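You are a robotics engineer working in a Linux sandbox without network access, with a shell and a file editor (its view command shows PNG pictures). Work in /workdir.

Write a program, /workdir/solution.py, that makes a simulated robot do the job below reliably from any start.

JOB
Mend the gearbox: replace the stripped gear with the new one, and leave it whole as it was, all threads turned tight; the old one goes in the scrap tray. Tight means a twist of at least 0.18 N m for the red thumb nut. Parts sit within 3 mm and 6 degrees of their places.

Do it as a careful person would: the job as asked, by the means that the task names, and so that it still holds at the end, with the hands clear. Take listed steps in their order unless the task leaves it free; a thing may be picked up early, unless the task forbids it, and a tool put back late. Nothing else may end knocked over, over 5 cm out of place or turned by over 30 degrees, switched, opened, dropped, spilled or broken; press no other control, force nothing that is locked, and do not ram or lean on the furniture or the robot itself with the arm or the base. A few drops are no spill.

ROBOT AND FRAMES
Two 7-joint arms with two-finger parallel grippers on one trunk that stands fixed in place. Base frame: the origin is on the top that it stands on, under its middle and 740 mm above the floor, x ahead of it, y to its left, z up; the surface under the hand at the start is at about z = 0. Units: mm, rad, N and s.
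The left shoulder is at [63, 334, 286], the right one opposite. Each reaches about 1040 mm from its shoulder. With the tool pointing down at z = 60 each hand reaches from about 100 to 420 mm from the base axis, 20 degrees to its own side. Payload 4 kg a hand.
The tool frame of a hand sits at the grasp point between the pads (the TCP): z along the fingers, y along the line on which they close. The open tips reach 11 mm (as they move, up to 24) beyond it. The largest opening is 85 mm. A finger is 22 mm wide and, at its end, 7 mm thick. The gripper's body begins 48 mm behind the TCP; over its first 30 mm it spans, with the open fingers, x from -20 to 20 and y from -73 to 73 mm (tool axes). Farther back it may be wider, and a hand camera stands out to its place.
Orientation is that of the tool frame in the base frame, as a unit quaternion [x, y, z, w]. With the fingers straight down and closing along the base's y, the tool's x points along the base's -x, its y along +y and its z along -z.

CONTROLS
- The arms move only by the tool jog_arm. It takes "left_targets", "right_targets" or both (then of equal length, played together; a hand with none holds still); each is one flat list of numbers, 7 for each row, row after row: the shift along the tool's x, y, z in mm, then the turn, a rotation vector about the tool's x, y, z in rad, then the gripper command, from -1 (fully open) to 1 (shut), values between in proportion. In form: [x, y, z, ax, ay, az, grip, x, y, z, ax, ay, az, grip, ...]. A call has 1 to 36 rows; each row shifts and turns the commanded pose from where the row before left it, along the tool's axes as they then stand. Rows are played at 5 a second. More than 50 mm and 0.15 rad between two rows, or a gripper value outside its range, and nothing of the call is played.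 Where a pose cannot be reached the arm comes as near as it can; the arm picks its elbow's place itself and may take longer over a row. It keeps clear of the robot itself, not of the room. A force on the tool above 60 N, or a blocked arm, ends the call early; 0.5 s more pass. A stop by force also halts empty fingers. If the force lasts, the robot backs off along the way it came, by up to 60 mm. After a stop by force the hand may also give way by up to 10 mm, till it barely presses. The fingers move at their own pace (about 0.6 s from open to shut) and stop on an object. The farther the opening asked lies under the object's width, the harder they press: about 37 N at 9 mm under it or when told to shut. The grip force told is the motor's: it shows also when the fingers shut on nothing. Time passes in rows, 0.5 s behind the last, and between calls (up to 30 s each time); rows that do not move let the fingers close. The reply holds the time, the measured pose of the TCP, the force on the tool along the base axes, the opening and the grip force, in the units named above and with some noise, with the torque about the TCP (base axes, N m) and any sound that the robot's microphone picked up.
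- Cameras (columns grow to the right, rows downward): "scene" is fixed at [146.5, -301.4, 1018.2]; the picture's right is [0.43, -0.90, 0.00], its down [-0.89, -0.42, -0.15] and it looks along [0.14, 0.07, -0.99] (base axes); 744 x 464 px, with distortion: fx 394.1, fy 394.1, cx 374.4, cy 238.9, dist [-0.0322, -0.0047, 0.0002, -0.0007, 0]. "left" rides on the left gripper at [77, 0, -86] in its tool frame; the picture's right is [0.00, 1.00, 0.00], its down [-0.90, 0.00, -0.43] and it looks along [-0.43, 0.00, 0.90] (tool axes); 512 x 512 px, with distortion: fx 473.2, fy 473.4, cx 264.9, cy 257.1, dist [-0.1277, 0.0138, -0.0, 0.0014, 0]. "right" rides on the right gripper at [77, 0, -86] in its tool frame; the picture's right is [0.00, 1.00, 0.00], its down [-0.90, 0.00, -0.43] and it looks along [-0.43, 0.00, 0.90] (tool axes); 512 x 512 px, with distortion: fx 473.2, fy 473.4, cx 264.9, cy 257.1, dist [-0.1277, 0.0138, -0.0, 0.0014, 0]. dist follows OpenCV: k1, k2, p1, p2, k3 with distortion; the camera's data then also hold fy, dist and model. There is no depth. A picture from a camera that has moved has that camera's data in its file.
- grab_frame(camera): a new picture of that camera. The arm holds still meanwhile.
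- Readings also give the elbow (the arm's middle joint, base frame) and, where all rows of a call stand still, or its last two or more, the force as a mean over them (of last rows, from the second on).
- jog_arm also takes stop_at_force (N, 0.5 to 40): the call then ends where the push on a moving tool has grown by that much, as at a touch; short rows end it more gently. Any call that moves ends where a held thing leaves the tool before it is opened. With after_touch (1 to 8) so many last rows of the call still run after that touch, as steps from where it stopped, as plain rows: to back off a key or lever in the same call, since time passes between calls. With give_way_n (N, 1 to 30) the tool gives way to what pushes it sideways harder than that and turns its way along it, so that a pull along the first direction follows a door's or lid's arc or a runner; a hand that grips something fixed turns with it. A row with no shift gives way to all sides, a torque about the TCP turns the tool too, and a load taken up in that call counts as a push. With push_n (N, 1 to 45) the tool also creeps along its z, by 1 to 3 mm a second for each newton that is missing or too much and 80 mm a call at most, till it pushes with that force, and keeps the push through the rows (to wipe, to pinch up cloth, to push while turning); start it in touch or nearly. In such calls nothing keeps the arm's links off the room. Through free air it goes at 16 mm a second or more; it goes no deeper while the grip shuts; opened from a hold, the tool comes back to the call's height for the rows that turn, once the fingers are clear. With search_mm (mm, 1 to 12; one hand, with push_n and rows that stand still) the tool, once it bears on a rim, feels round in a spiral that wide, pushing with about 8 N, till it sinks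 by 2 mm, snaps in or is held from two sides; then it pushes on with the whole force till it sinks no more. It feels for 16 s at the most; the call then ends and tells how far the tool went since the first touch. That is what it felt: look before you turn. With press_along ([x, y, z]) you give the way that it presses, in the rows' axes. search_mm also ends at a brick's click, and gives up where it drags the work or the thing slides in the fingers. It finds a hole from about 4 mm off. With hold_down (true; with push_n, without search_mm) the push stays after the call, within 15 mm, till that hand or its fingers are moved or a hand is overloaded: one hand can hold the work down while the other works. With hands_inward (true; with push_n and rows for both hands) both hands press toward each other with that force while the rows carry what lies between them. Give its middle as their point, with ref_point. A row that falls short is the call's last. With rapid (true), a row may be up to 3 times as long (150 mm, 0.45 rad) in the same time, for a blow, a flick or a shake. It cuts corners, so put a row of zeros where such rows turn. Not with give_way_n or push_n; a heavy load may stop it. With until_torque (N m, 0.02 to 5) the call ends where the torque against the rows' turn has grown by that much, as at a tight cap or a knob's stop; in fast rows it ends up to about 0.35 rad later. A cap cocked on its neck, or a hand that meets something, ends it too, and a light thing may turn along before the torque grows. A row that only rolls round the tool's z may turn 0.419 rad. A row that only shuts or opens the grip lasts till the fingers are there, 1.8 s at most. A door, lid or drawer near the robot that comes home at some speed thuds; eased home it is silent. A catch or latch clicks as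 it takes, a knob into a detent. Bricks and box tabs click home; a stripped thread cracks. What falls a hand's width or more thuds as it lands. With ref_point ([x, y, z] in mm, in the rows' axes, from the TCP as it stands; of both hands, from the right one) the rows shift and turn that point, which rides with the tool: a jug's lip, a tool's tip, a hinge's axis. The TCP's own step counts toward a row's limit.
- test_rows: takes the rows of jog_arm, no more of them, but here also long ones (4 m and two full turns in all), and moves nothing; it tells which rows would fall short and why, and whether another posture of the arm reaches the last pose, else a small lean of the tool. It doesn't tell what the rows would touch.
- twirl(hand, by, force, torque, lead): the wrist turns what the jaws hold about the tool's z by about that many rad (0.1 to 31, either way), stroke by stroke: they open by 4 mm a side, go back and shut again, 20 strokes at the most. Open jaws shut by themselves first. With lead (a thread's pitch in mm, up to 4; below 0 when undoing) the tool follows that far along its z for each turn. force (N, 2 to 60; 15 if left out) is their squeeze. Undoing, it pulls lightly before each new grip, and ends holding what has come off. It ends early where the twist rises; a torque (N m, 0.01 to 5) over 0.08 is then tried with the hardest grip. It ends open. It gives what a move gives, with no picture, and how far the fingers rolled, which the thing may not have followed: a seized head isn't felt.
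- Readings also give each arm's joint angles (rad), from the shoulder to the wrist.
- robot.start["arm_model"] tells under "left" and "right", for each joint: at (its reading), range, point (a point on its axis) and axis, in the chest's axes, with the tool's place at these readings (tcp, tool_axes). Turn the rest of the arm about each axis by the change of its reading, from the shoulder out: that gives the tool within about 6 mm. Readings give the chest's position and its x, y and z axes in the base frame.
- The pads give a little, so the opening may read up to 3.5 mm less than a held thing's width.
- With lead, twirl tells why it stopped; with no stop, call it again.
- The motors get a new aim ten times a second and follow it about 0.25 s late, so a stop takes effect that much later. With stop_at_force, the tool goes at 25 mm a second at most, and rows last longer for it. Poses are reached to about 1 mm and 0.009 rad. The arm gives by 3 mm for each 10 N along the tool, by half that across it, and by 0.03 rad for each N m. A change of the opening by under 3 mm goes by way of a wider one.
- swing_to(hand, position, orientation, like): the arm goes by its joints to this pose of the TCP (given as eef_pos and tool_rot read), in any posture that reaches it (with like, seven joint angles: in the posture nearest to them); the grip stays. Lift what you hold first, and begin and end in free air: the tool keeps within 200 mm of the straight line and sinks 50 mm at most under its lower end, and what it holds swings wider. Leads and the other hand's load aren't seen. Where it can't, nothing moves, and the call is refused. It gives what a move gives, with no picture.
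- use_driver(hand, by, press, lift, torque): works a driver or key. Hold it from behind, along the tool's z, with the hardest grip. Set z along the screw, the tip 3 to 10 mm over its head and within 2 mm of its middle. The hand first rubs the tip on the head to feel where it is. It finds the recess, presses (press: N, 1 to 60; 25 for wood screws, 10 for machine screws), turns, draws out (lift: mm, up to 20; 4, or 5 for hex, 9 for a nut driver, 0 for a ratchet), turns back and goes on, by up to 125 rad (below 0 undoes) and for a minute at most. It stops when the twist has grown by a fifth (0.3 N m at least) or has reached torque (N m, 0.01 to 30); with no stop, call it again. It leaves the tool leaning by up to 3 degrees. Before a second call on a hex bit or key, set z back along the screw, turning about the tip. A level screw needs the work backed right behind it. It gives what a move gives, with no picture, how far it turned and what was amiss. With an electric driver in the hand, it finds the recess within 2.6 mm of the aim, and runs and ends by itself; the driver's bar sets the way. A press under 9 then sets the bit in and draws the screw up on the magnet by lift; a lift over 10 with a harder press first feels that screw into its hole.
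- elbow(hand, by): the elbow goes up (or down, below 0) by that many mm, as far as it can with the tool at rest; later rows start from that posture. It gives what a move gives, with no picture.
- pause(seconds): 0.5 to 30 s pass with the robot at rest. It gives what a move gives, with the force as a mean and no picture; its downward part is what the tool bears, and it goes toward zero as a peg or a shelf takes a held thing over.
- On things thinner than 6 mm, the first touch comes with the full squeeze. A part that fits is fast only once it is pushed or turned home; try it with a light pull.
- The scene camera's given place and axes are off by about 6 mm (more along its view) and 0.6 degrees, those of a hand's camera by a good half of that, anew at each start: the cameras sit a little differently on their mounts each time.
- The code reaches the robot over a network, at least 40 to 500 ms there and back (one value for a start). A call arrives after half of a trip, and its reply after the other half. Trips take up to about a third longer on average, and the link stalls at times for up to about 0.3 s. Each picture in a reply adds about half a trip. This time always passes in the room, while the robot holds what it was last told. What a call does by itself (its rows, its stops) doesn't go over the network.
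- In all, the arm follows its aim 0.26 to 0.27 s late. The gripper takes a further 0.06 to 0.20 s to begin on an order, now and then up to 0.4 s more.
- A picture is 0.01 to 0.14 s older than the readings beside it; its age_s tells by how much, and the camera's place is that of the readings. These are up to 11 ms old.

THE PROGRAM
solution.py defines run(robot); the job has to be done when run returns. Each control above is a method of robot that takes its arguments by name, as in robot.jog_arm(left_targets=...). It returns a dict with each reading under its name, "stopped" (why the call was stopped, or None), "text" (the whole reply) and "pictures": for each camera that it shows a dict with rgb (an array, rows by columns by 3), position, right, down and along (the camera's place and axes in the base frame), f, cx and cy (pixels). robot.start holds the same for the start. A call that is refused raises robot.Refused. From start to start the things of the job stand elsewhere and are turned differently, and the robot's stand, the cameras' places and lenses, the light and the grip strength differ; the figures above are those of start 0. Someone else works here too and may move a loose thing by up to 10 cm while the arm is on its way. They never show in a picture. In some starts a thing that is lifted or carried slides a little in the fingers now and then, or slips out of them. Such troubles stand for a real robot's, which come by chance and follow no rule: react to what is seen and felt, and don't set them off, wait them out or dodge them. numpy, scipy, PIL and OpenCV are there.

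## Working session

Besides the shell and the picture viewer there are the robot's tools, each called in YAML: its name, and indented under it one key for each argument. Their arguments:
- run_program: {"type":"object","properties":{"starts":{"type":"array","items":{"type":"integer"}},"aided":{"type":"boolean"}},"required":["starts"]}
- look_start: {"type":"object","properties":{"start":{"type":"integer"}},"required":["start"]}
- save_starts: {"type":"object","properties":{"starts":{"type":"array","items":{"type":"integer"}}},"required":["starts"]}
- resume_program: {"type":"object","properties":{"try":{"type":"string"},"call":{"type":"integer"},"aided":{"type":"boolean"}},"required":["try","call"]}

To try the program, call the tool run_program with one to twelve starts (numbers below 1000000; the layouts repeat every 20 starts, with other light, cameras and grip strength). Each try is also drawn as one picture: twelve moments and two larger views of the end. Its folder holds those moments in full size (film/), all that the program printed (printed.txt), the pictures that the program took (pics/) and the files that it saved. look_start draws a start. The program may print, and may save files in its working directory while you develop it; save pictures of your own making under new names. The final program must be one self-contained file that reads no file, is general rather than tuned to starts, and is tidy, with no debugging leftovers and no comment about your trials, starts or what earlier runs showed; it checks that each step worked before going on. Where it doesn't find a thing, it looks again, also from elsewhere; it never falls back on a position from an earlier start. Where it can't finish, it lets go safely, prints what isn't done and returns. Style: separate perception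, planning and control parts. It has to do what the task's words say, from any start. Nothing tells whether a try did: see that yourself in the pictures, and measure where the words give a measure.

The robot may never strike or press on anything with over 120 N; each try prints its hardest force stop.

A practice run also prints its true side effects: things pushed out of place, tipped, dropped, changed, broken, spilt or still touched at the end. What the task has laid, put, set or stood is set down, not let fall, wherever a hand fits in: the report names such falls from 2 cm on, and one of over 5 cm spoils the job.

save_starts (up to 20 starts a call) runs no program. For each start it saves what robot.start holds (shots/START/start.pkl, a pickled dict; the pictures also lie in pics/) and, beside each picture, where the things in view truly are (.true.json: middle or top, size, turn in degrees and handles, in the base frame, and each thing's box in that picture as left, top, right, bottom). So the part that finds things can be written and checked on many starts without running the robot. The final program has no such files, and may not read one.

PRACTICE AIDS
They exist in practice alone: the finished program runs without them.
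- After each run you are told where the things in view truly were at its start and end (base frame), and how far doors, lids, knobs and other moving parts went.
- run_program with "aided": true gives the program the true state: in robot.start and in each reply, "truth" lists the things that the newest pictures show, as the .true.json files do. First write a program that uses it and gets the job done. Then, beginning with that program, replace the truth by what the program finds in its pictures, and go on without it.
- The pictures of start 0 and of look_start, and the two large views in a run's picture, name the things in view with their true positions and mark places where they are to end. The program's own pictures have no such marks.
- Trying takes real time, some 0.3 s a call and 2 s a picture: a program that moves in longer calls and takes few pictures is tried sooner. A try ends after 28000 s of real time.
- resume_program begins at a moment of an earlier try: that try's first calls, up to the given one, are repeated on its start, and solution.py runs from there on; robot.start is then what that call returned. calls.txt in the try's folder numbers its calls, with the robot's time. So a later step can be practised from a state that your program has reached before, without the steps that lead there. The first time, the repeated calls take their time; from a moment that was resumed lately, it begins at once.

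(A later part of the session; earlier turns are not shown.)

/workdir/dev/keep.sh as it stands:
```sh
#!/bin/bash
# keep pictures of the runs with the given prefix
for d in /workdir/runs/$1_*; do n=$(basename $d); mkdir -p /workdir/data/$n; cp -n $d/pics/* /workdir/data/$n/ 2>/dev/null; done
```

run_program:
  starts: [124,125,126,127,128,129,130,131,132,133,134,135]

```text
start 124: the program ran to its end; ended at 1968 s after 1057 calls; force stops 0; side effects: none; picture: runs/036_start124/film.png
truly, at the start (base frame, mm): new gear middle [235.0, 22.0, 10.0], turned -180.0 degrees; green gear middle [215.0, -308.0, 42.0], turned -90.0 degrees; orange output gear middle [215.0, -346.0, 64.0], turned -90.0 degrees; long sleeve middle [215.0, -271.0, 54.0], turned -90.0 degrees; short sleeve middle [215.0, -308.0, 59.0], turned -90.0 degrees; clear gearbox cover middle [215.0, -302.0, 82.0], turned -90.0 degrees; red thumb nut middle [183.0, -210.0, 81.0], turned -90.0 degrees; red thumb nut middle [247.0, -210.0, 81.0], turned -90.0 degrees; stripped gear middle [217.0, -271.0, 31.0], turned -90.0 degrees; scrap tray top [230.0, -580.0, 4.0], turned -90.0 degrees; leaflet middle [499.0, -418.0, 133.0], turned -88.0 degrees; scrap tray middle [230.0, -580.0, 18.0], turned -90.0 degrees
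truly, at the end (base frame, mm): new gear middle [215.0, -271.0, 31.0], turned 174.0 degrees; green gear middle [215.0, -308.0, 42.0], turned -101.0 degrees; orange output gear middle [215.0, -346.0, 64.0], turned -85.0 degrees; long sleeve middle [215.0, -272.0, 54.0], turned -90.0 degrees; short sleeve middle [215.0, -308.0, 59.0], turned -112.0 degrees; clear gearbox cover middle [216.0, -302.0, 81.0], turned -90.0 degrees; red thumb nut middle [183.0, -210.0, 81.0], turned -68.0 degrees; red thumb nut middle [247.0, -210.0, 81.0], turned -85.0 degrees; red thumb nut middle [215.0, -394.0, 81.0], turned -72.0 degrees; small stock bin middle [300.0, 285.0, 35.0], turned -90.0 degrees
Done: the new gear is in, the nuts are tight, and the stripped gear is in the scrap tray.

start 125: the program ran to its end; ended at 2106 s after 1142 calls; force stops 0; side effects: none; picture: runs/036_start125/film.png
truly, at the start (base frame, mm): new gear middle [391.0, -249.0, 10.0], turned 150.0 degrees; green gear middle [215.0, -258.0, 42.0], turned -90.0 degrees; orange output gear middle [215.0, -296.0, 64.0], turned -90.0 degrees; long sleeve middle [215.0, -221.0, 54.0], turned -90.0 degrees; short sleeve middle [215.0, -258.0, 59.0], turned -90.0 degrees; clear gearbox cover middle [215.0, -252.0, 82.0], turned -90.0 degrees; red thumb nut middle [183.0, -160.0, 81.0], turned -90.0 degrees; red thumb nut middle [247.0, -160.0, 81.0], turned -90.0 degrees; red thumb nut middle [215.0, -344.0, 81.0], turned -90.0 degrees; stripped gear middle [217.0, -221.0, 31.0], turned -90.0 degrees; leaflet middle [604.0, -253.0, 133.0], turned -76.0 degrees; scrap tray middle [230.0, -530.0, 18.0], turned -90.0 degrees; small stock bin middle [300.0, -835.0, 35.0],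 turned -90.0 degrees
truly, at the end (base frame, mm): new gear middle [215.0, -222.0, 31.0], turned 90.0 degrees; green gear middle [215.0, -258.0, 42.0], turned -105.0 degrees; orange output gear middle [215.0, -296.0, 64.0], turned -124.0 degrees; long sleeve middle [215.0, -221.0, 54.0], turned -60.0 degrees; short sleeve middle [215.0, -258.0, 59.0], turned -113.0 degrees; clear gearbox cover middle [215.0, -251.0, 81.0], turned -90.0 degrees; red thumb nut middle [183.0, -160.0, 81.0], turned -66.0 degrees; red thumb nut middle [247.0, -160.0, 81.0], turned -83.0 degrees; red thumb nut middle [215.0, -344.0, 81.0], turned 81.0 degrees; stripped gear middle [233.0, -533.0, 14.0], turned -124.0 degrees; scrap tray top [230.0, -530.0, 4.0], turned -90.0 degrees; leaflet middle [604.0, -253.0, 133.0], turned -76.0 degrees
Trying again: the long sleeve is not in the fingers.
Trying again: the stripped gear did not come up: stopped in row 8 (left hand): the force on the tool changed by as much as was asked; the commanded pose now lies on the row's line, as far along as the tool got.
Trying again: the left hand found no way.
Done: the new gear is in, the nuts are tight, and the stripped gear is in the scrap tray.

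start 126: the program ran to its end; ended at 1674 s after 985 calls; force stops 0; side effects: none; picture: runs/036_start126/film.png
truly, at the start (base frame, mm): new gear middle [313.0, -72.0, 10.0], turned 116.0 degrees; green gear middle [228.0, -136.0, 42.0], turned -45.0 degrees; orange output gear middle [255.0, -163.0, 64.0], turned -45.0 degrees; long sleeve middle [203.0, -111.0, 54.0], turned -45.0 degrees; short sleeve middle [228.0, -136.0, 59.0], turned -45.0 degrees; clear gearbox cover middle [224.0, -132.0, 82.0], turned -45.0 degrees; red thumb nut middle [136.0, -90.0, 81.0], turned -45.0 degrees; red thumb nut middle [182.0, -45.0, 81.0], turned -45.0 degrees; red thumb nut middle [289.0, -197.0, 81.0], turned -45.0 degrees; stripped gear middle [204.0, -109.0, 31.0], turned -45.0 degrees; scrap tray top [431.0, -318.0, 4.0], turned -45.0 degrees; leaflet middle [521.0, -6.0, 133.0], turned -35.0 degrees; scrap tray middle [431.0, -318.0, 18.0], turned -45.0 degrees; small stock bin middle [697.0, -484.0, 35.0], turned -45.0 degrees
truly, at the end (base frame, mm): new gear middle [203.0, -111.0, 31.0], turned 80.0 degrees; green gear middle [228.0, -137.0, 42.0], turned -33.0 degrees; orange output gear middle [255.0, -164.0, 64.0], turned -51.0 degrees; long sleeve middle [202.0, -111.0, 54.0], turned -60.0 degrees; short sleeve middle [229.0, -137.0, 59.0], turned -45.0 degrees; clear gearbox cover middle [224.0, -132.0, 81.0], turned -45.0 degrees; red thumb nut middle [136.0, -90.0, 81.0], turned -21.0 degrees; red thumb nut middle [182.0, -45.0, 81.0], turned -39.0 degrees; red thumb nut middle [289.0, -197.0, 81.0], turned -56.0 degrees; stripped gear middle [418.0, -312.0, 14.0], turned 171.0 degrees; scrap tray top [431.0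, -318.0, 4.0], turned -45.0 degrees; leaflet middle [521.0, -6.0, 133.0], turned -35.0 degrees
Trying again: the long sleeve is not where it was.
Done: the new gear is in, the nuts are tight, and the stripped gear is in the scrap tray.

start 127: the program ran to its end; ended at 1689 s after 977 calls; force stops 0; side effects: none; picture: runs/036_start127/film.png
truly, at the start (base frame, mm): new gear middle [70.0, 178.0, 10.0], turned -120.0 degrees; green gear middle [215.0, 42.0, 42.0], turned -90.0 degrees; orange output gear middle [215.0, 4.0, 64.0], turned -90.0 degrees; long sleeve middle [215.0, 79.0, 54.0], turned -90.0 degrees; short sleeve middle [215.0, 42.0, 59.0], turned -90.0 degrees; clear gearbox cover middle [215.0, 48.0, 82.0], turned -90.0 degrees; red thumb nut middle [183.0, 140.0, 81.0], turned -90.0 degrees; red thumb nut middle [247.0, 140.0, 81.0], turned -90.0 degrees; red thumb nut middle [215.0, -44.0, 81.0], turned -90.0 degrees; stripped gear middle [217.0, 79.0, 31.0], turned -90.0 degrees; scrap tray top [230.0, -230.0, 4.0], turned -90.0 degrees; leaflet middle [475.0, 82.0, 133.0], turned -70.0 degrees; scrap tray middle [230.0, -230.0, 18.0], turned -90.0 degrees
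truly, at the end (base frame, mm): new gear middle [215.0, 79.0, 31.0], turned -90.0 degrees; green gear middle [215.0, 42.0, 42.0], turned 105.0 degrees; orange output gear middle [215.0, 4.0, 64.0], turned -97.0 degrees; long sleeve middle [215.0, 78.0, 54.0], turned -91.0 degrees; short sleeve middle [215.0, 42.0, 59.0], turned -1.0 degrees; clear gearbox cover middle [216.0, 49.0, 81.0], turned -90.0 degrees; red thumb nut middle [183.0, 140.0, 81.0], turned -100.0 degrees; red thumb nut middle [247.0, 140.0, 81.0], turned -87.0 degrees; red thumb nut middle [215.0, -44.0, 81.0], turned -93.0 degrees; stripped gear middle [237.0, -230.0, 14.0], turned -135.0 degrees; scrap tray top [230.0, -230.0, 4.0], turned -90.0 degrees; scrap tray middle [230.0, -230.0, 18.0], turned -90.0 degrees; leaflet middle [475.0, 82.0, 133.0], turned -70.0 degrees
Done: the new gear is in, the nuts are tight, and the stripped gear is in the scrap tray.

start 128: the program ran to its end; ended at 1918 s after 1155 calls; force stops 0; side effects: none; picture: runs/036_start128/film.png
truly, at the start (base frame, mm): new gear middle [292.0, -6.0, 10.0], turned -172.0 degrees; green gear middle [215.0, -308.0, 42.0], turned -90.0 degrees; orange output gear middle [215.0, -346.0, 64.0], turned -90.0 degrees; long sleeve middle [215.0, -271.0, 54.0], turned -90.0 degrees; short sleeve middle [215.0, -308.0, 59.0], turned -90.0 degrees; clear gearbox cover middle [215.0, -302.0, 82.0], turned -90.0 degrees; red thumb nut middle [183.0, -210.0, 81.0], turned -90.0 degrees; red thumb nut middle [247.0, -210.0, 81.0], turned -90.0 degrees; red thumb nut middle [215.0, -394.0, 81.0], turned -90.0 degrees; stripped gear middle [217.0, -271.0, 31.0], turned -90.0 degrees; scrap tray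 middle [230.0, -580.0, 18.0], turned -90.0 degrees; leaflet middle [541.0, -283.0, 133.0], turned -89.0 degrees
truly, at the end (base frame, mm): new gear middle [215.0, -271.0, 31.0], turned 173.0 degrees; green gear middle [215.0, -308.0, 42.0], turned -162.0 degrees; orange output gear middle [215.0, -346.0, 64.0], turned -99.0 degrees; long sleeve middle [214.0, -272.0, 54.0], turned -90.0 degrees; short sleeve middle [215.0, -308.0, 59.0], turned -90.0 degrees; clear gearbox cover middle [215.0, -302.0, 81.0], turned -90.0 degrees; red thumb nut middle [183.0, -210.0, 81.0], turned -60.0 degrees; red thumb nut middle [247.0, -210.0, 81.0], turned -88.0 degrees; red thumb nut middle [215.0, -394.0, 81.0], turned -20.0 degrees; stripped gear middle [231.0, -577.0, 14.0], turned -10.0 degrees; leaflet middle [541.0, -283.0, 133.0], turned -89.0 degrees; small stock bin middle [300.0, 285.0, 35.0], turned -90.0 degrees
Trying again: the short sleeve stopped 9.7 mm short of its seat.
Trying again: the cover slid in the fingers.
Done: the new gear is in, the nuts are tight, and the stripped gear is in the scrap tray.

start 129: the program ran to its end; ended at 1537 s after 985 calls; force stops 0; side effects: none; picture: runs/036_start129/film.png
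truly, at the start (base frame, mm): new gear middle [237.0, 310.0, 10.0], turned 72.0 degrees; green gear middle [215.0, 42.0, 42.0], turned -90.0 degrees; orange output gear middle [215.0, 4.0, 64.0], turned -90.0 degrees; long sleeve middle [215.0, 79.0, 54.0], turned -90.0 degrees; short sleeve middle [215.0, 42.0, 59.0], turned -90.0 degrees; clear gearbox cover middle [215.0, 48.0, 82.0], turned -90.0 degrees; red thumb nut middle [183.0, 140.0, 81.0], turned -90.0 degrees; red thumb nut middle [247.0, 140.0, 81.0], turned -90.0 degrees; red thumb nut middle [215.0, -44.0, 81.0], turned -90.0 degrees; stripped gear middle [217.0, 79.0, 31.0], turned -90.0 degrees; scrap tray top [148.0, -116.0, 4.0], turned 172.0 degrees; leaflet middle [464.0, 127.0, 133.0], turned -85.0 degrees; scrap tray middle [148.0, -116.0, 18.0], turned 172.0 degrees
truly, at the end (base frame, mm): new gear middle [215.0, 79.0, 31.0], turned 63.0 degrees; green gear middle [215.0, 42.0, 42.0], turned -76.0 degrees; orange output gear middle [215.0, 4.0, 64.0], turned -96.0 degrees; long sleeve middle [215.0, 79.0, 54.0], turned -66.0 degrees; short sleeve middle [215.0, 42.0, 59.0], turned -90.0 degrees; clear gearbox cover middle [216.0, 49.0, 81.0], turned -90.0 degrees; red thumb nut middle [183.0, 140.0, 81.0], turned -95.0 degrees; red thumb nut middle [247.0, 140.0, 81.0], turned -82.0 degrees; red thumb nut middle [215.0, -44.0, 81.0], turned -102.0 degrees; stripped gear middle [153.0, -114.0, 14.0], turned -97.0 degrees; scrap tray top [148.0, -116.0, 4.0], turned 172.0 degrees; scrap tray middle [148.0, -116.0, 18.0], turned 172.0 degrees; leaflet middle [464.0, 127.0, 133.0], turned -85.0 degrees
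Trying again: the thumb nut is not in the fingers.
Done: the new gear is in, the nuts are tight, and the stripped gear is in the scrap tray.

start 130: the program ran to its end; ended at 1602 s after 967 calls; force stops 0; side effects: none; picture: runs/036_start130/film.png
truly, at the start (base frame, mm): new gear middle [50.0, 137.0, 10.0], turned 31.0 degrees; green gear middle [165.0, 92.0, 42.0], turned -90.0 degrees; orange output gear middle [165.0, 54.0, 64.0], turned -90.0 degrees; long sleeve middle [165.0, 129.0, 54.0], turned -90.0 degrees; short sleeve middle [165.0, 92.0, 59.0], turned -90.0 degrees; clear gearbox cover middle [165.0, 98.0, 82.0], turned -90.0 degrees; red thumb nut middle [133.0, 190.0, 81.0], turned -90.0 degrees; red thumb nut middle [197.0, 190.0, 81.0], turned -90.0 degrees; red thumb nut middle [165.0, 6.0, 81.0], turned -90.0 degrees; stripped gear middle [167.0, 129.0, 31.0], turned -90.0 degrees; scrap tray top [180.0, -180.0, 4.0], turned -90.0 degrees; leaflet middle [407.0, 218.0, 133.0], turned -84.0 degrees; scrap tray middle [180.0, -180.0, 18.0], turned -90.0 degrees
truly, at the end (base frame, mm): new gear middle [165.0, 129.0, 31.0], turned 35.0 degrees; green gear middle [165.0, 92.0, 42.0], turned -77.0 degrees; orange output gear middle [165.0, 54.0, 64.0], turned -109.0 degrees; long sleeve middle [165.0, 129.0, 54.0], turned -90.0 degrees; short sleeve middle [165.0, 93.0, 59.0], turned -90.0 degrees; clear gearbox cover middle [166.0, 99.0, 81.0], turned -90.0 degrees; red thumb nut middle [133.0, 190.0, 81.0], turned 4.0 degrees; red thumb nut middle [197.0, 190.0, 81.0], turned -96.0 degrees; red thumb nut middle [165.0, 6.0, 81.0], turned -81.0 degrees; stripped gear middle [186.0, -157.0, 14.0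], turned -111.0 degrees; scrap tray top [180.0, -180.0, 4.0], turned -90.0 degrees; scrap tray middle [180.0, -180.0, 18.0], turned -90.0 degrees; leaflet middle [407.0, 218.0, 133.0], turned -84.0 degrees
Done: the new gear is in, the nuts are tight, and the stripped gear is in the scrap tray.

start 131: the program ran to its end; ended at 1710 s after 1008 calls; force stops 0; side effects: none; picture: runs/036_start131/film.png
truly, at the start (base frame, mm): new gear middle [212.0, -322.0, 10.0], turned -20.0 degrees; green gear middle [264.0, -172.0, 42.0], turned -45.0 degrees; orange output gear middle [291.0, -199.0, 64.0], turned -45.0 degrees; long sleeve middle [238.0, -146.0, 54.0], turned -45.0 degrees; short sleeve middle [264.0, -172.0, 59.0], turned -45.0 degrees; clear gearbox cover middle [260.0, -168.0, 82.0], turned -45.0 degrees; red thumb nut middle [172.0, -125.0, 81.0], turned -45.0 degrees; red thumb nut middle [217.0, -80.0, 81.0], turned -45.0 degrees; red thumb nut middle [325.0, -233.0, 81.0], turned -45.0 degrees; stripped gear middle [239.0, -144.0, 31.0], turned -45.0 degrees; scrap tray top [467.0, -354.0, 4.0], turned -45.0 degrees; leaflet middle [513.0, -70.0, 133.0], turned -31.0 degrees; scrap tray middle [467.0, -354.0, 18.0], turned -45.0 degrees
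truly, at the end (base frame, mm): new gear middle [238.0, -146.0, 31.0], turned -17.0 degrees; green gear middle [264.0, -172.0, 42.0], turned -29.0 degrees; orange output gear middle [291.0, -199.0, 64.0], turned -37.0 degrees; long sleeve middle [238.0, -146.0, 54.0], turned -67.0 degrees; short sleeve middle [263.0, -172.0, 59.0], turned -45.0 degrees; clear gearbox cover middle [260.0, -168.0, 81.0], turned -45.0 degrees; red thumb nut middle [172.0, -125.0, 81.0], turned -52.0 degrees; red thumb nut middle [217.0, -80.0, 81.0], turned -172.0 degrees; red thumb nut middle [325.0, -233.0, 81.0], turned -36.0 degrees; stripped gear middle [457.0, -340.0, 14.0], turned -45.0 degrees; scrap tray top [467.0, -354.0, 4.0], turned -45.0 degrees; leaflet middle [513.0, -70.0, 133.0], turned -31.0 degrees
Trying again: the cover stopped 9.0 mm short of its seat.
Done: the new gear is in, the nuts are tight, and the stripped gear is in the scrap tray.

start 132: the program ran to its end; ended at 1512 s after 961 calls; force stops 0; side effects: none; picture: runs/036_start132/film.png
truly, at the start (base frame, mm): new gear middle [296.0, 251.0, 10.0], turned 142.0 degrees; green gear middle [215.0, 42.0, 42.0], turned -90.0 degrees; orange output gear middle [215.0, 4.0, 64.0], turned -90.0 degrees; long sleeve middle [215.0, 79.0, 54.0], turned -90.0 degrees; short sleeve middle [215.0, 42.0, 59.0], turned -90.0 degrees; clear gearbox cover middle [215.0, 48.0, 82.0], turned -90.0 degrees; red thumb nut middle [183.0, 140.0, 81.0], turned -90.0 degrees; red thumb nut middle [247.0, 140.0, 81.0], turned -90.0 degrees; red thumb nut middle [215.0, -44.0, 81.0], turned -90.0 degrees; stripped gear middle [217.0, 79.0, 31.0], turned -90.0 degrees; scrap tray top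 [230.0, -230.0, 4.0], turned -90.0 degrees; leaflet middle [528.0, 96.0, 133.0], turned -74.0 degrees; scrap tray middle [230.0, -230.0, 18.0], turned -90.0 degrees; small stock bin middle [300.0, 635.0, 35.0], turned -90.0 degrees
truly, at the end (base frame, mm): new gear middle [215.0, 78.0, 31.0], turned 117.0 degrees; green gear middle [215.0, 42.0, 42.0], turned -74.0 degrees; orange output gear middle [215.0, 4.0, 64.0], turned -97.0 degrees; long sleeve middle [215.0, 78.0, 54.0], turned -90.0 degrees; short sleeve middle [215.0, 42.0, 59.0], turned -90.0 degrees; clear gearbox cover middle [216.0, 49.0, 81.0], turned -90.0 degrees; red thumb nut middle [183.0, 140.0, 81.0], turned -75.0 degrees; red thumb nut middle [247.0, 140.0, 81.0], turned -56.0 degrees; red thumb nut middle [215.0, -44.0, 81.0], turned -108.0 degrees; stripped gear middle [235.0, -229.0, 14.0], turned -135.0 degrees; scrap tray top [230.0, -230.0, 4.0], turned -90.0 degrees; scrap tray middle [230.0, -230.0, 18.0], turned -90.0 degrees; leaflet middle [528.0, 96.0, 133.0], turned -74.0 degrees
Done: the new gear is in, the nuts are tight, and the stripped gear is in the scrap tray.

start 133: the program ran to its end; ended at 1752 s after 997 calls; force stops 0; side effects: none; picture: runs/036_start133/film.png
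truly, at the start (base frame, mm): new gear middle [163.0, 407.0, 10.0], turned 110.0 degrees; green gear middle [215.0, 142.0, 42.0], turned -90.0 degrees; orange output gear middle [215.0, 104.0, 64.0], turned -90.0 degrees; long sleeve middle [215.0, 179.0, 54.0], turned -90.0 degrees; short sleeve middle [215.0, 142.0, 59.0], turned -90.0 degrees; clear gearbox cover middle [215.0, 148.0, 82.0], turned -90.0 degrees; red thumb nut middle [183.0, 240.0, 81.0], turned -90.0 degrees; red thumb nut middle [247.0, 240.0, 81.0], turned -90.0 degrees; red thumb nut middle [215.0, 56.0, 81.0], turned -90.0 degrees; stripped gear middle [217.0, 179.0, 31.0], turned -90.0 degrees; scrap tray top [221.0, -37.0, 4.0], turned 82.0 degrees; leaflet middle [492.0, 232.0, 133.0], turned -99.0 degrees; scrap tray middle [221.0, -37.0, 18.0], turned 82.0 degrees; small stock bin middle [300.0, 735.0, 35.0], turned -90.0 degrees
truly, at the end (base frame, mm): new gear middle [215.0, 179.0, 31.0], turned 76.0 degrees; green gear middle [215.0, 142.0, 42.0], turned -83.0 degrees; orange output gear middle [215.0, 104.0, 64.0], turned -148.0 degrees; long sleeve middle [215.0, 178.0, 54.0], turned -112.0 degrees; short sleeve middle [215.0, 142.0, 59.0], turned -112.0 degrees; clear gearbox cover middle [215.0, 149.0, 81.0], turned -90.0 degrees; red thumb nut middle [183.0, 240.0, 81.0], turned 68.0 degrees; red thumb nut middle [247.0, 240.0, 81.0], turned -84.0 degrees; red thumb nut middle [215.0, 56.0, 81.0], turned -92.0 degrees; stripped gear middle [224.0, -34.0, 14.0], turned -132.0 degrees; scrap tray top [221.0, -37.0, 4.0], turned 82.0 degrees; scrap tray middle [221.0, -37.0, 18.0], turned 82.0 degrees; leaflet middle [492.0, 232.0, 133.0], turned -99.0 degrees
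Done: the new gear is in, the nuts are tight, and the stripped gear is in the scrap tray.

start 134: the program ran to its end; ended at 1116 s after 1779 calls; force stops 0; side effects: none; picture: runs/036_start134/film.png
truly, at the start (base frame, mm): new gear middle [203.0, -101.0, 10.0], turned -35.0 degrees; green gear middle [215.0, -308.0, 42.0], turned -90.0 degrees; orange output gear middle [215.0, -346.0, 64.0], turned -90.0 degrees; long sleeve middle [215.0, -271.0, 54.0], turned -90.0 degrees; clear gearbox cover middle [215.0, -302.0, 82.0], turned -90.0 degrees; red thumb nut middle [183.0, -210.0, 81.0], turned -90.0 degrees; red thumb nut middle [247.0, -210.0, 81.0], turned -90.0 degrees; red thumb nut middle [215.0, -394.0, 81.0], turned -90.0 degrees; stripped gear middle [217.0, -271.0, 31.0], turned -90.0 degrees; scrap tray top [230.0, -580.0, 4.0], turned -90.0 degrees; leaflet middle [586.0, -336.0, 133.0], turned -93.0 degrees; scrap tray middle [230.0, -580.0, 18.0], turned -90.0 degrees
truly, at the end (base frame, mm): new gear middle [203.0, -101.0, 10.0], turned -35.0 degrees; green gear middle [415.0, -184.0, 10.0], turned -156.0 degrees; orange output gear middle [488.0, 103.0, 21.0], turned -50.0 degrees; long sleeve middle [272.0, -136.0, 13.0], turned -66.0 degrees; short sleeve middle [345.0, -208.0, 7.0], turned -28.0 degrees; clear gearbox cover middle [407.0, -8.0, 15.0], turned 140.0 degrees; red thumb nut middle [344.0, -134.0, 9.0], turned 18.0 degrees; red thumb nut middle [296.0, -62.0, 9.0], turned 13.0 degrees; red thumb nut middle [225.0, 8.0, 9.0], turned 72.0 degrees; stripped gear middle [234.0, -579.0, 14.0], turned 140.0 degrees; scrap tray top [230.0, -580.0, 4.0], turned -90.0 degrees
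Trying again: the stripped gear is not where it was.
Trying again: the left hand found no way.
Trying again: the left hand found no way.
Trying again: the left hand found no way.
Trying again: the left hand found no way.
Trying again: the left hand found no way.
Trying again: the left hand found no way.
Trying again: the left hand found no way.
Trying again: the left hand found no way.
Trying again: the left hand found no way.
Trying again: the left hand found no way.
Trying again: the left hand found no way.
Trying again: the left hand found no way.
Trying again: the left hand found no way.
Giving up: Stuck('the new gear could not be brought to the seat').
Not done: new gear to the seat, green gear to the seat, orange gear to the seat, long sleeve to the seat, short sleeve to the seat, cover to the seat, thumb nut to the seat, thumb nut to the seat, thumb nut to the seat.

start 135: the program ran to its end; ended at 1754 s after 1050 calls; force stops 0; side effects: none; picture: runs/036_start135/film.png
truly, at the start (base frame, mm): new gear middle [135.0, -17.0, 10.0], turned -13.0 degrees; green gear middle [215.0, -258.0, 42.0], turned -90.0 degrees; orange output gear middle [215.0, -296.0, 64.0], turned -90.0 degrees; long sleeve middle [215.0, -221.0, 54.0], turned -90.0 degrees; clear gearbox cover middle [215.0, -252.0, 82.0], turned -90.0 degrees; red thumb nut middle [183.0, -160.0, 81.0], turned -90.0 degrees; red thumb nut middle [247.0, -160.0, 81.0], turned -90.0 degrees; red thumb nut middle [215.0, -344.0, 81.0], turned -90.0 degrees; stripped gear middle [217.0, -221.0, 31.0], turned -90.0 degrees; scrap tray top [230.0, -530.0, 4.0], turned -90.0 degrees; leaflet middle [578.0, -306.0, 133.0], turned -99.0 degrees; scrap tray middle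 [230.0, -530.0, 18.0], turned -90.0 degrees
truly, at the end (base frame, mm): new gear middle [215.0, -222.0, 31.0], turned -62.0 degrees; green gear middle [215.0, -258.0, 42.0], turned -104.0 degrees; orange output gear middle [215.0, -296.0, 64.0], turned -98.0 degrees; long sleeve middle [215.0, -222.0, 54.0], turned -91.0 degrees; short sleeve middle [215.0, -258.0, 59.0], turned -67.0 degrees; clear gearbox cover middle [216.0, -252.0, 81.0], turned -90.0 degrees; red thumb nut middle [183.0, -160.0, 81.0], turned -87.0 degrees; red thumb nut middle [247.0, -160.0, 81.0], turned -85.0 degrees; red thumb nut middle [215.0, -344.0, 81.0], turned 44.0 degrees; stripped gear middle [233.0, -529.0, 14.0], turned 117.0 degrees; scrap tray top [230.0, -530.0, 4.0], turned -90.0 degrees; leaflet middle [578.0, -306.0, 133.0], turned -99.0 degrees
Trying again: the new gear is not where it was.
Done: the new gear is in, the nuts are tight, and the stripped gear is in the scrap tray.
```

```bash
cd /workdir; (bash dev/keep.sh 036 >/dev/null 2>&1 &); ls runs/036_start134; ls runs/036_start134/pics | wc -l; cat runs/036_start134/printed.txt; awk '{print $2,$3,$4}' runs/036_start134/calls.txt | head -5; head -3 runs/036_start134/calls.txt | cut -c1-250; sed -n '430,560p' runs/036_start134/calls.txt | cut -c1-200
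```

```text
calls.txt
film
film.png
pics
printed.txt
solution.py
140
Trying again: the stripped gear is not where it was.
Trying again: the left hand found no way.
Trying again: the left hand found no way.
Trying again: the left hand found no way.
Trying again: the left hand found no way.
Trying again: the left hand found no way.
Trying again: the left hand found no way.
Trying again: the left hand found no way.
Trying again: the left hand found no way.
Trying again: the left hand found no way.
Trying again: the left hand found no way.
Trying again: the left hand found no way.
Trying again: the left hand found no way.
Trying again: the left hand found no way.
Giving up: Stuck('the new gear could not be brought to the seat').
Not done: new gear to the seat, green gear to the seat, orange gear to the seat, long sleeve to the seat, short sleeve to the seat, cover to the seat, thumb nut to the seat, thumb nut to the seat, thumb nut to the seat.
0.1 s grab_frame
1.5 s jog_arm
2.5 s pause
3.6 s pause
3.6 s grab_frame
1 0.1 s grab_frame
2 1.5 s jog_arm
3 2.5 s pause
430 759.4 s jog_arm
431 761.2 s jog_arm
432 762.2 s jog_arm
433 765.5 s jog_arm
434 765.6 s test_rows
435 770.2 s jog_arm
436 770.9 s jog_arm
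437 773.2 s jog_arm
438 775.1 s jog_arm
439 776.3 s jog_arm
440 777.5 s jog_arm
441 778.5 s pause
442 779.5 s pause
443 779.6 s grab_frame
444 780.1 s test_rows
445 784.6 s jog_arm
446 785.7 s pause
447 785.7 s grab_frame
448 786.8 s jog_arm
449 787.6 s jog_arm
450 788.7 s pause
451 789.7 s pause
452 790.5 s jog_arm
453 791.5 s pause
454 792.6 s pause
455 793.4 s jog_arm
456 794.4 s pause
457 795.2 s jog_arm
458 796.6 s jog_arm
459 797.5 s jog_arm
460 801.3 s jog_arm
461 801.4 s test_rows
462 804.6 s jog_arm
463 805.4 s jog_arm
464 807.5 s jog_arm
465 810.3 s jog_arm
466 811.8 s jog_arm
467 813.0 s jog_arm
468 814.0 s pause
469 815.0 s pause
470 815.1 s grab_frame
471 817.0 s elbow
472 817.0 s test_rows
473 820.4 s jog_arm
474 821.5 s pause
475 821.5 s grab_frame
476 822.8 s jog_arm
477 823.6 s jog_arm
478 824.6 s pause
479 825.7 s pause
480 827.0 s jog_arm
481 828.0 s jog_arm
482 832.2 s jog_arm
483 832.5 s test_rows
484 836.1 s jog_arm
485 836.9 s jog_arm
486 839.1 s jog_arm
487 841.6 s jog_arm
488 843.1 s jog_arm
489 844.3 s jog_arm
490 845.3 s pause
491 845.4 s grab_frame
492 846.2 s test_rows
493 854.4 s jog_arm
494 856.2 s jog_arm
495 857.1 s elbow
496 857.6 s test_rows
497 858.5 s elbow
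498 866.9 s jog_arm
499 869.2 s jog_arm
500 870.3 s pause
501 871.3 s pause
502 871.4 s grab_frame
503 873.3 s jog_arm
504 874.3 s pause
505 874.4 s grab_frame
506 875.9 s elbow
507 875.9 s test_rows
508 877.1 s elbow
509 882.3 s jog_arm
510 884.2 s elbow
511 884.4 s test_rows
512 885.8 s elbow
513 893.6 s jog_arm
514 895.1 s jog_arm
515 896.2 s pause
516 896.2 s grab_frame
517 898.1 s elbow
518 898.2 s test_rows
519 903.2 s jog_arm
520 904.2 s pause
521 904.3 s grab_frame
522 905.6 s elbow
523 905.6 s test_rows
524 906.5 s elbow
525 909.9 s jog_arm
526 911.0 s pause
527 911.0 s grab_frame
528 911.1 s test_rows
529 914.5 s jog_arm
530 915.6 s pause
531 915.6 s grab_frame
532 915.7 s test_rows
533 919.3 s jog_arm
534 920.4 s pause
535 920.4 s grab_frame
536 920.5 s test_rows
537 923.7 s jog_arm
538 924.8 s pause
539 924.8 s grab_frame
540 928.1 s elbow
541 928.4 s test_rows
542 929.3 s elbow
543 937.3 s jog_arm
544 939.7 s jog_arm
545 939.8 s test_rows
546 945.4 s jog_arm
547 946.5 s pause
548 946.5 s grab_frame
549 948.4 s jog_arm
550 949.5 s pause
551 950.5 s pause
552 950.6 s grab_frame
553 951.7 s jog_arm
554 952.5 s jog_arm
555 953.6 s pause
556 954.4 s jog_arm
557 955.4 s pause
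558 956.8 s jog_arm
559 958.0 s jog_arm
560 959.0 s pause
```

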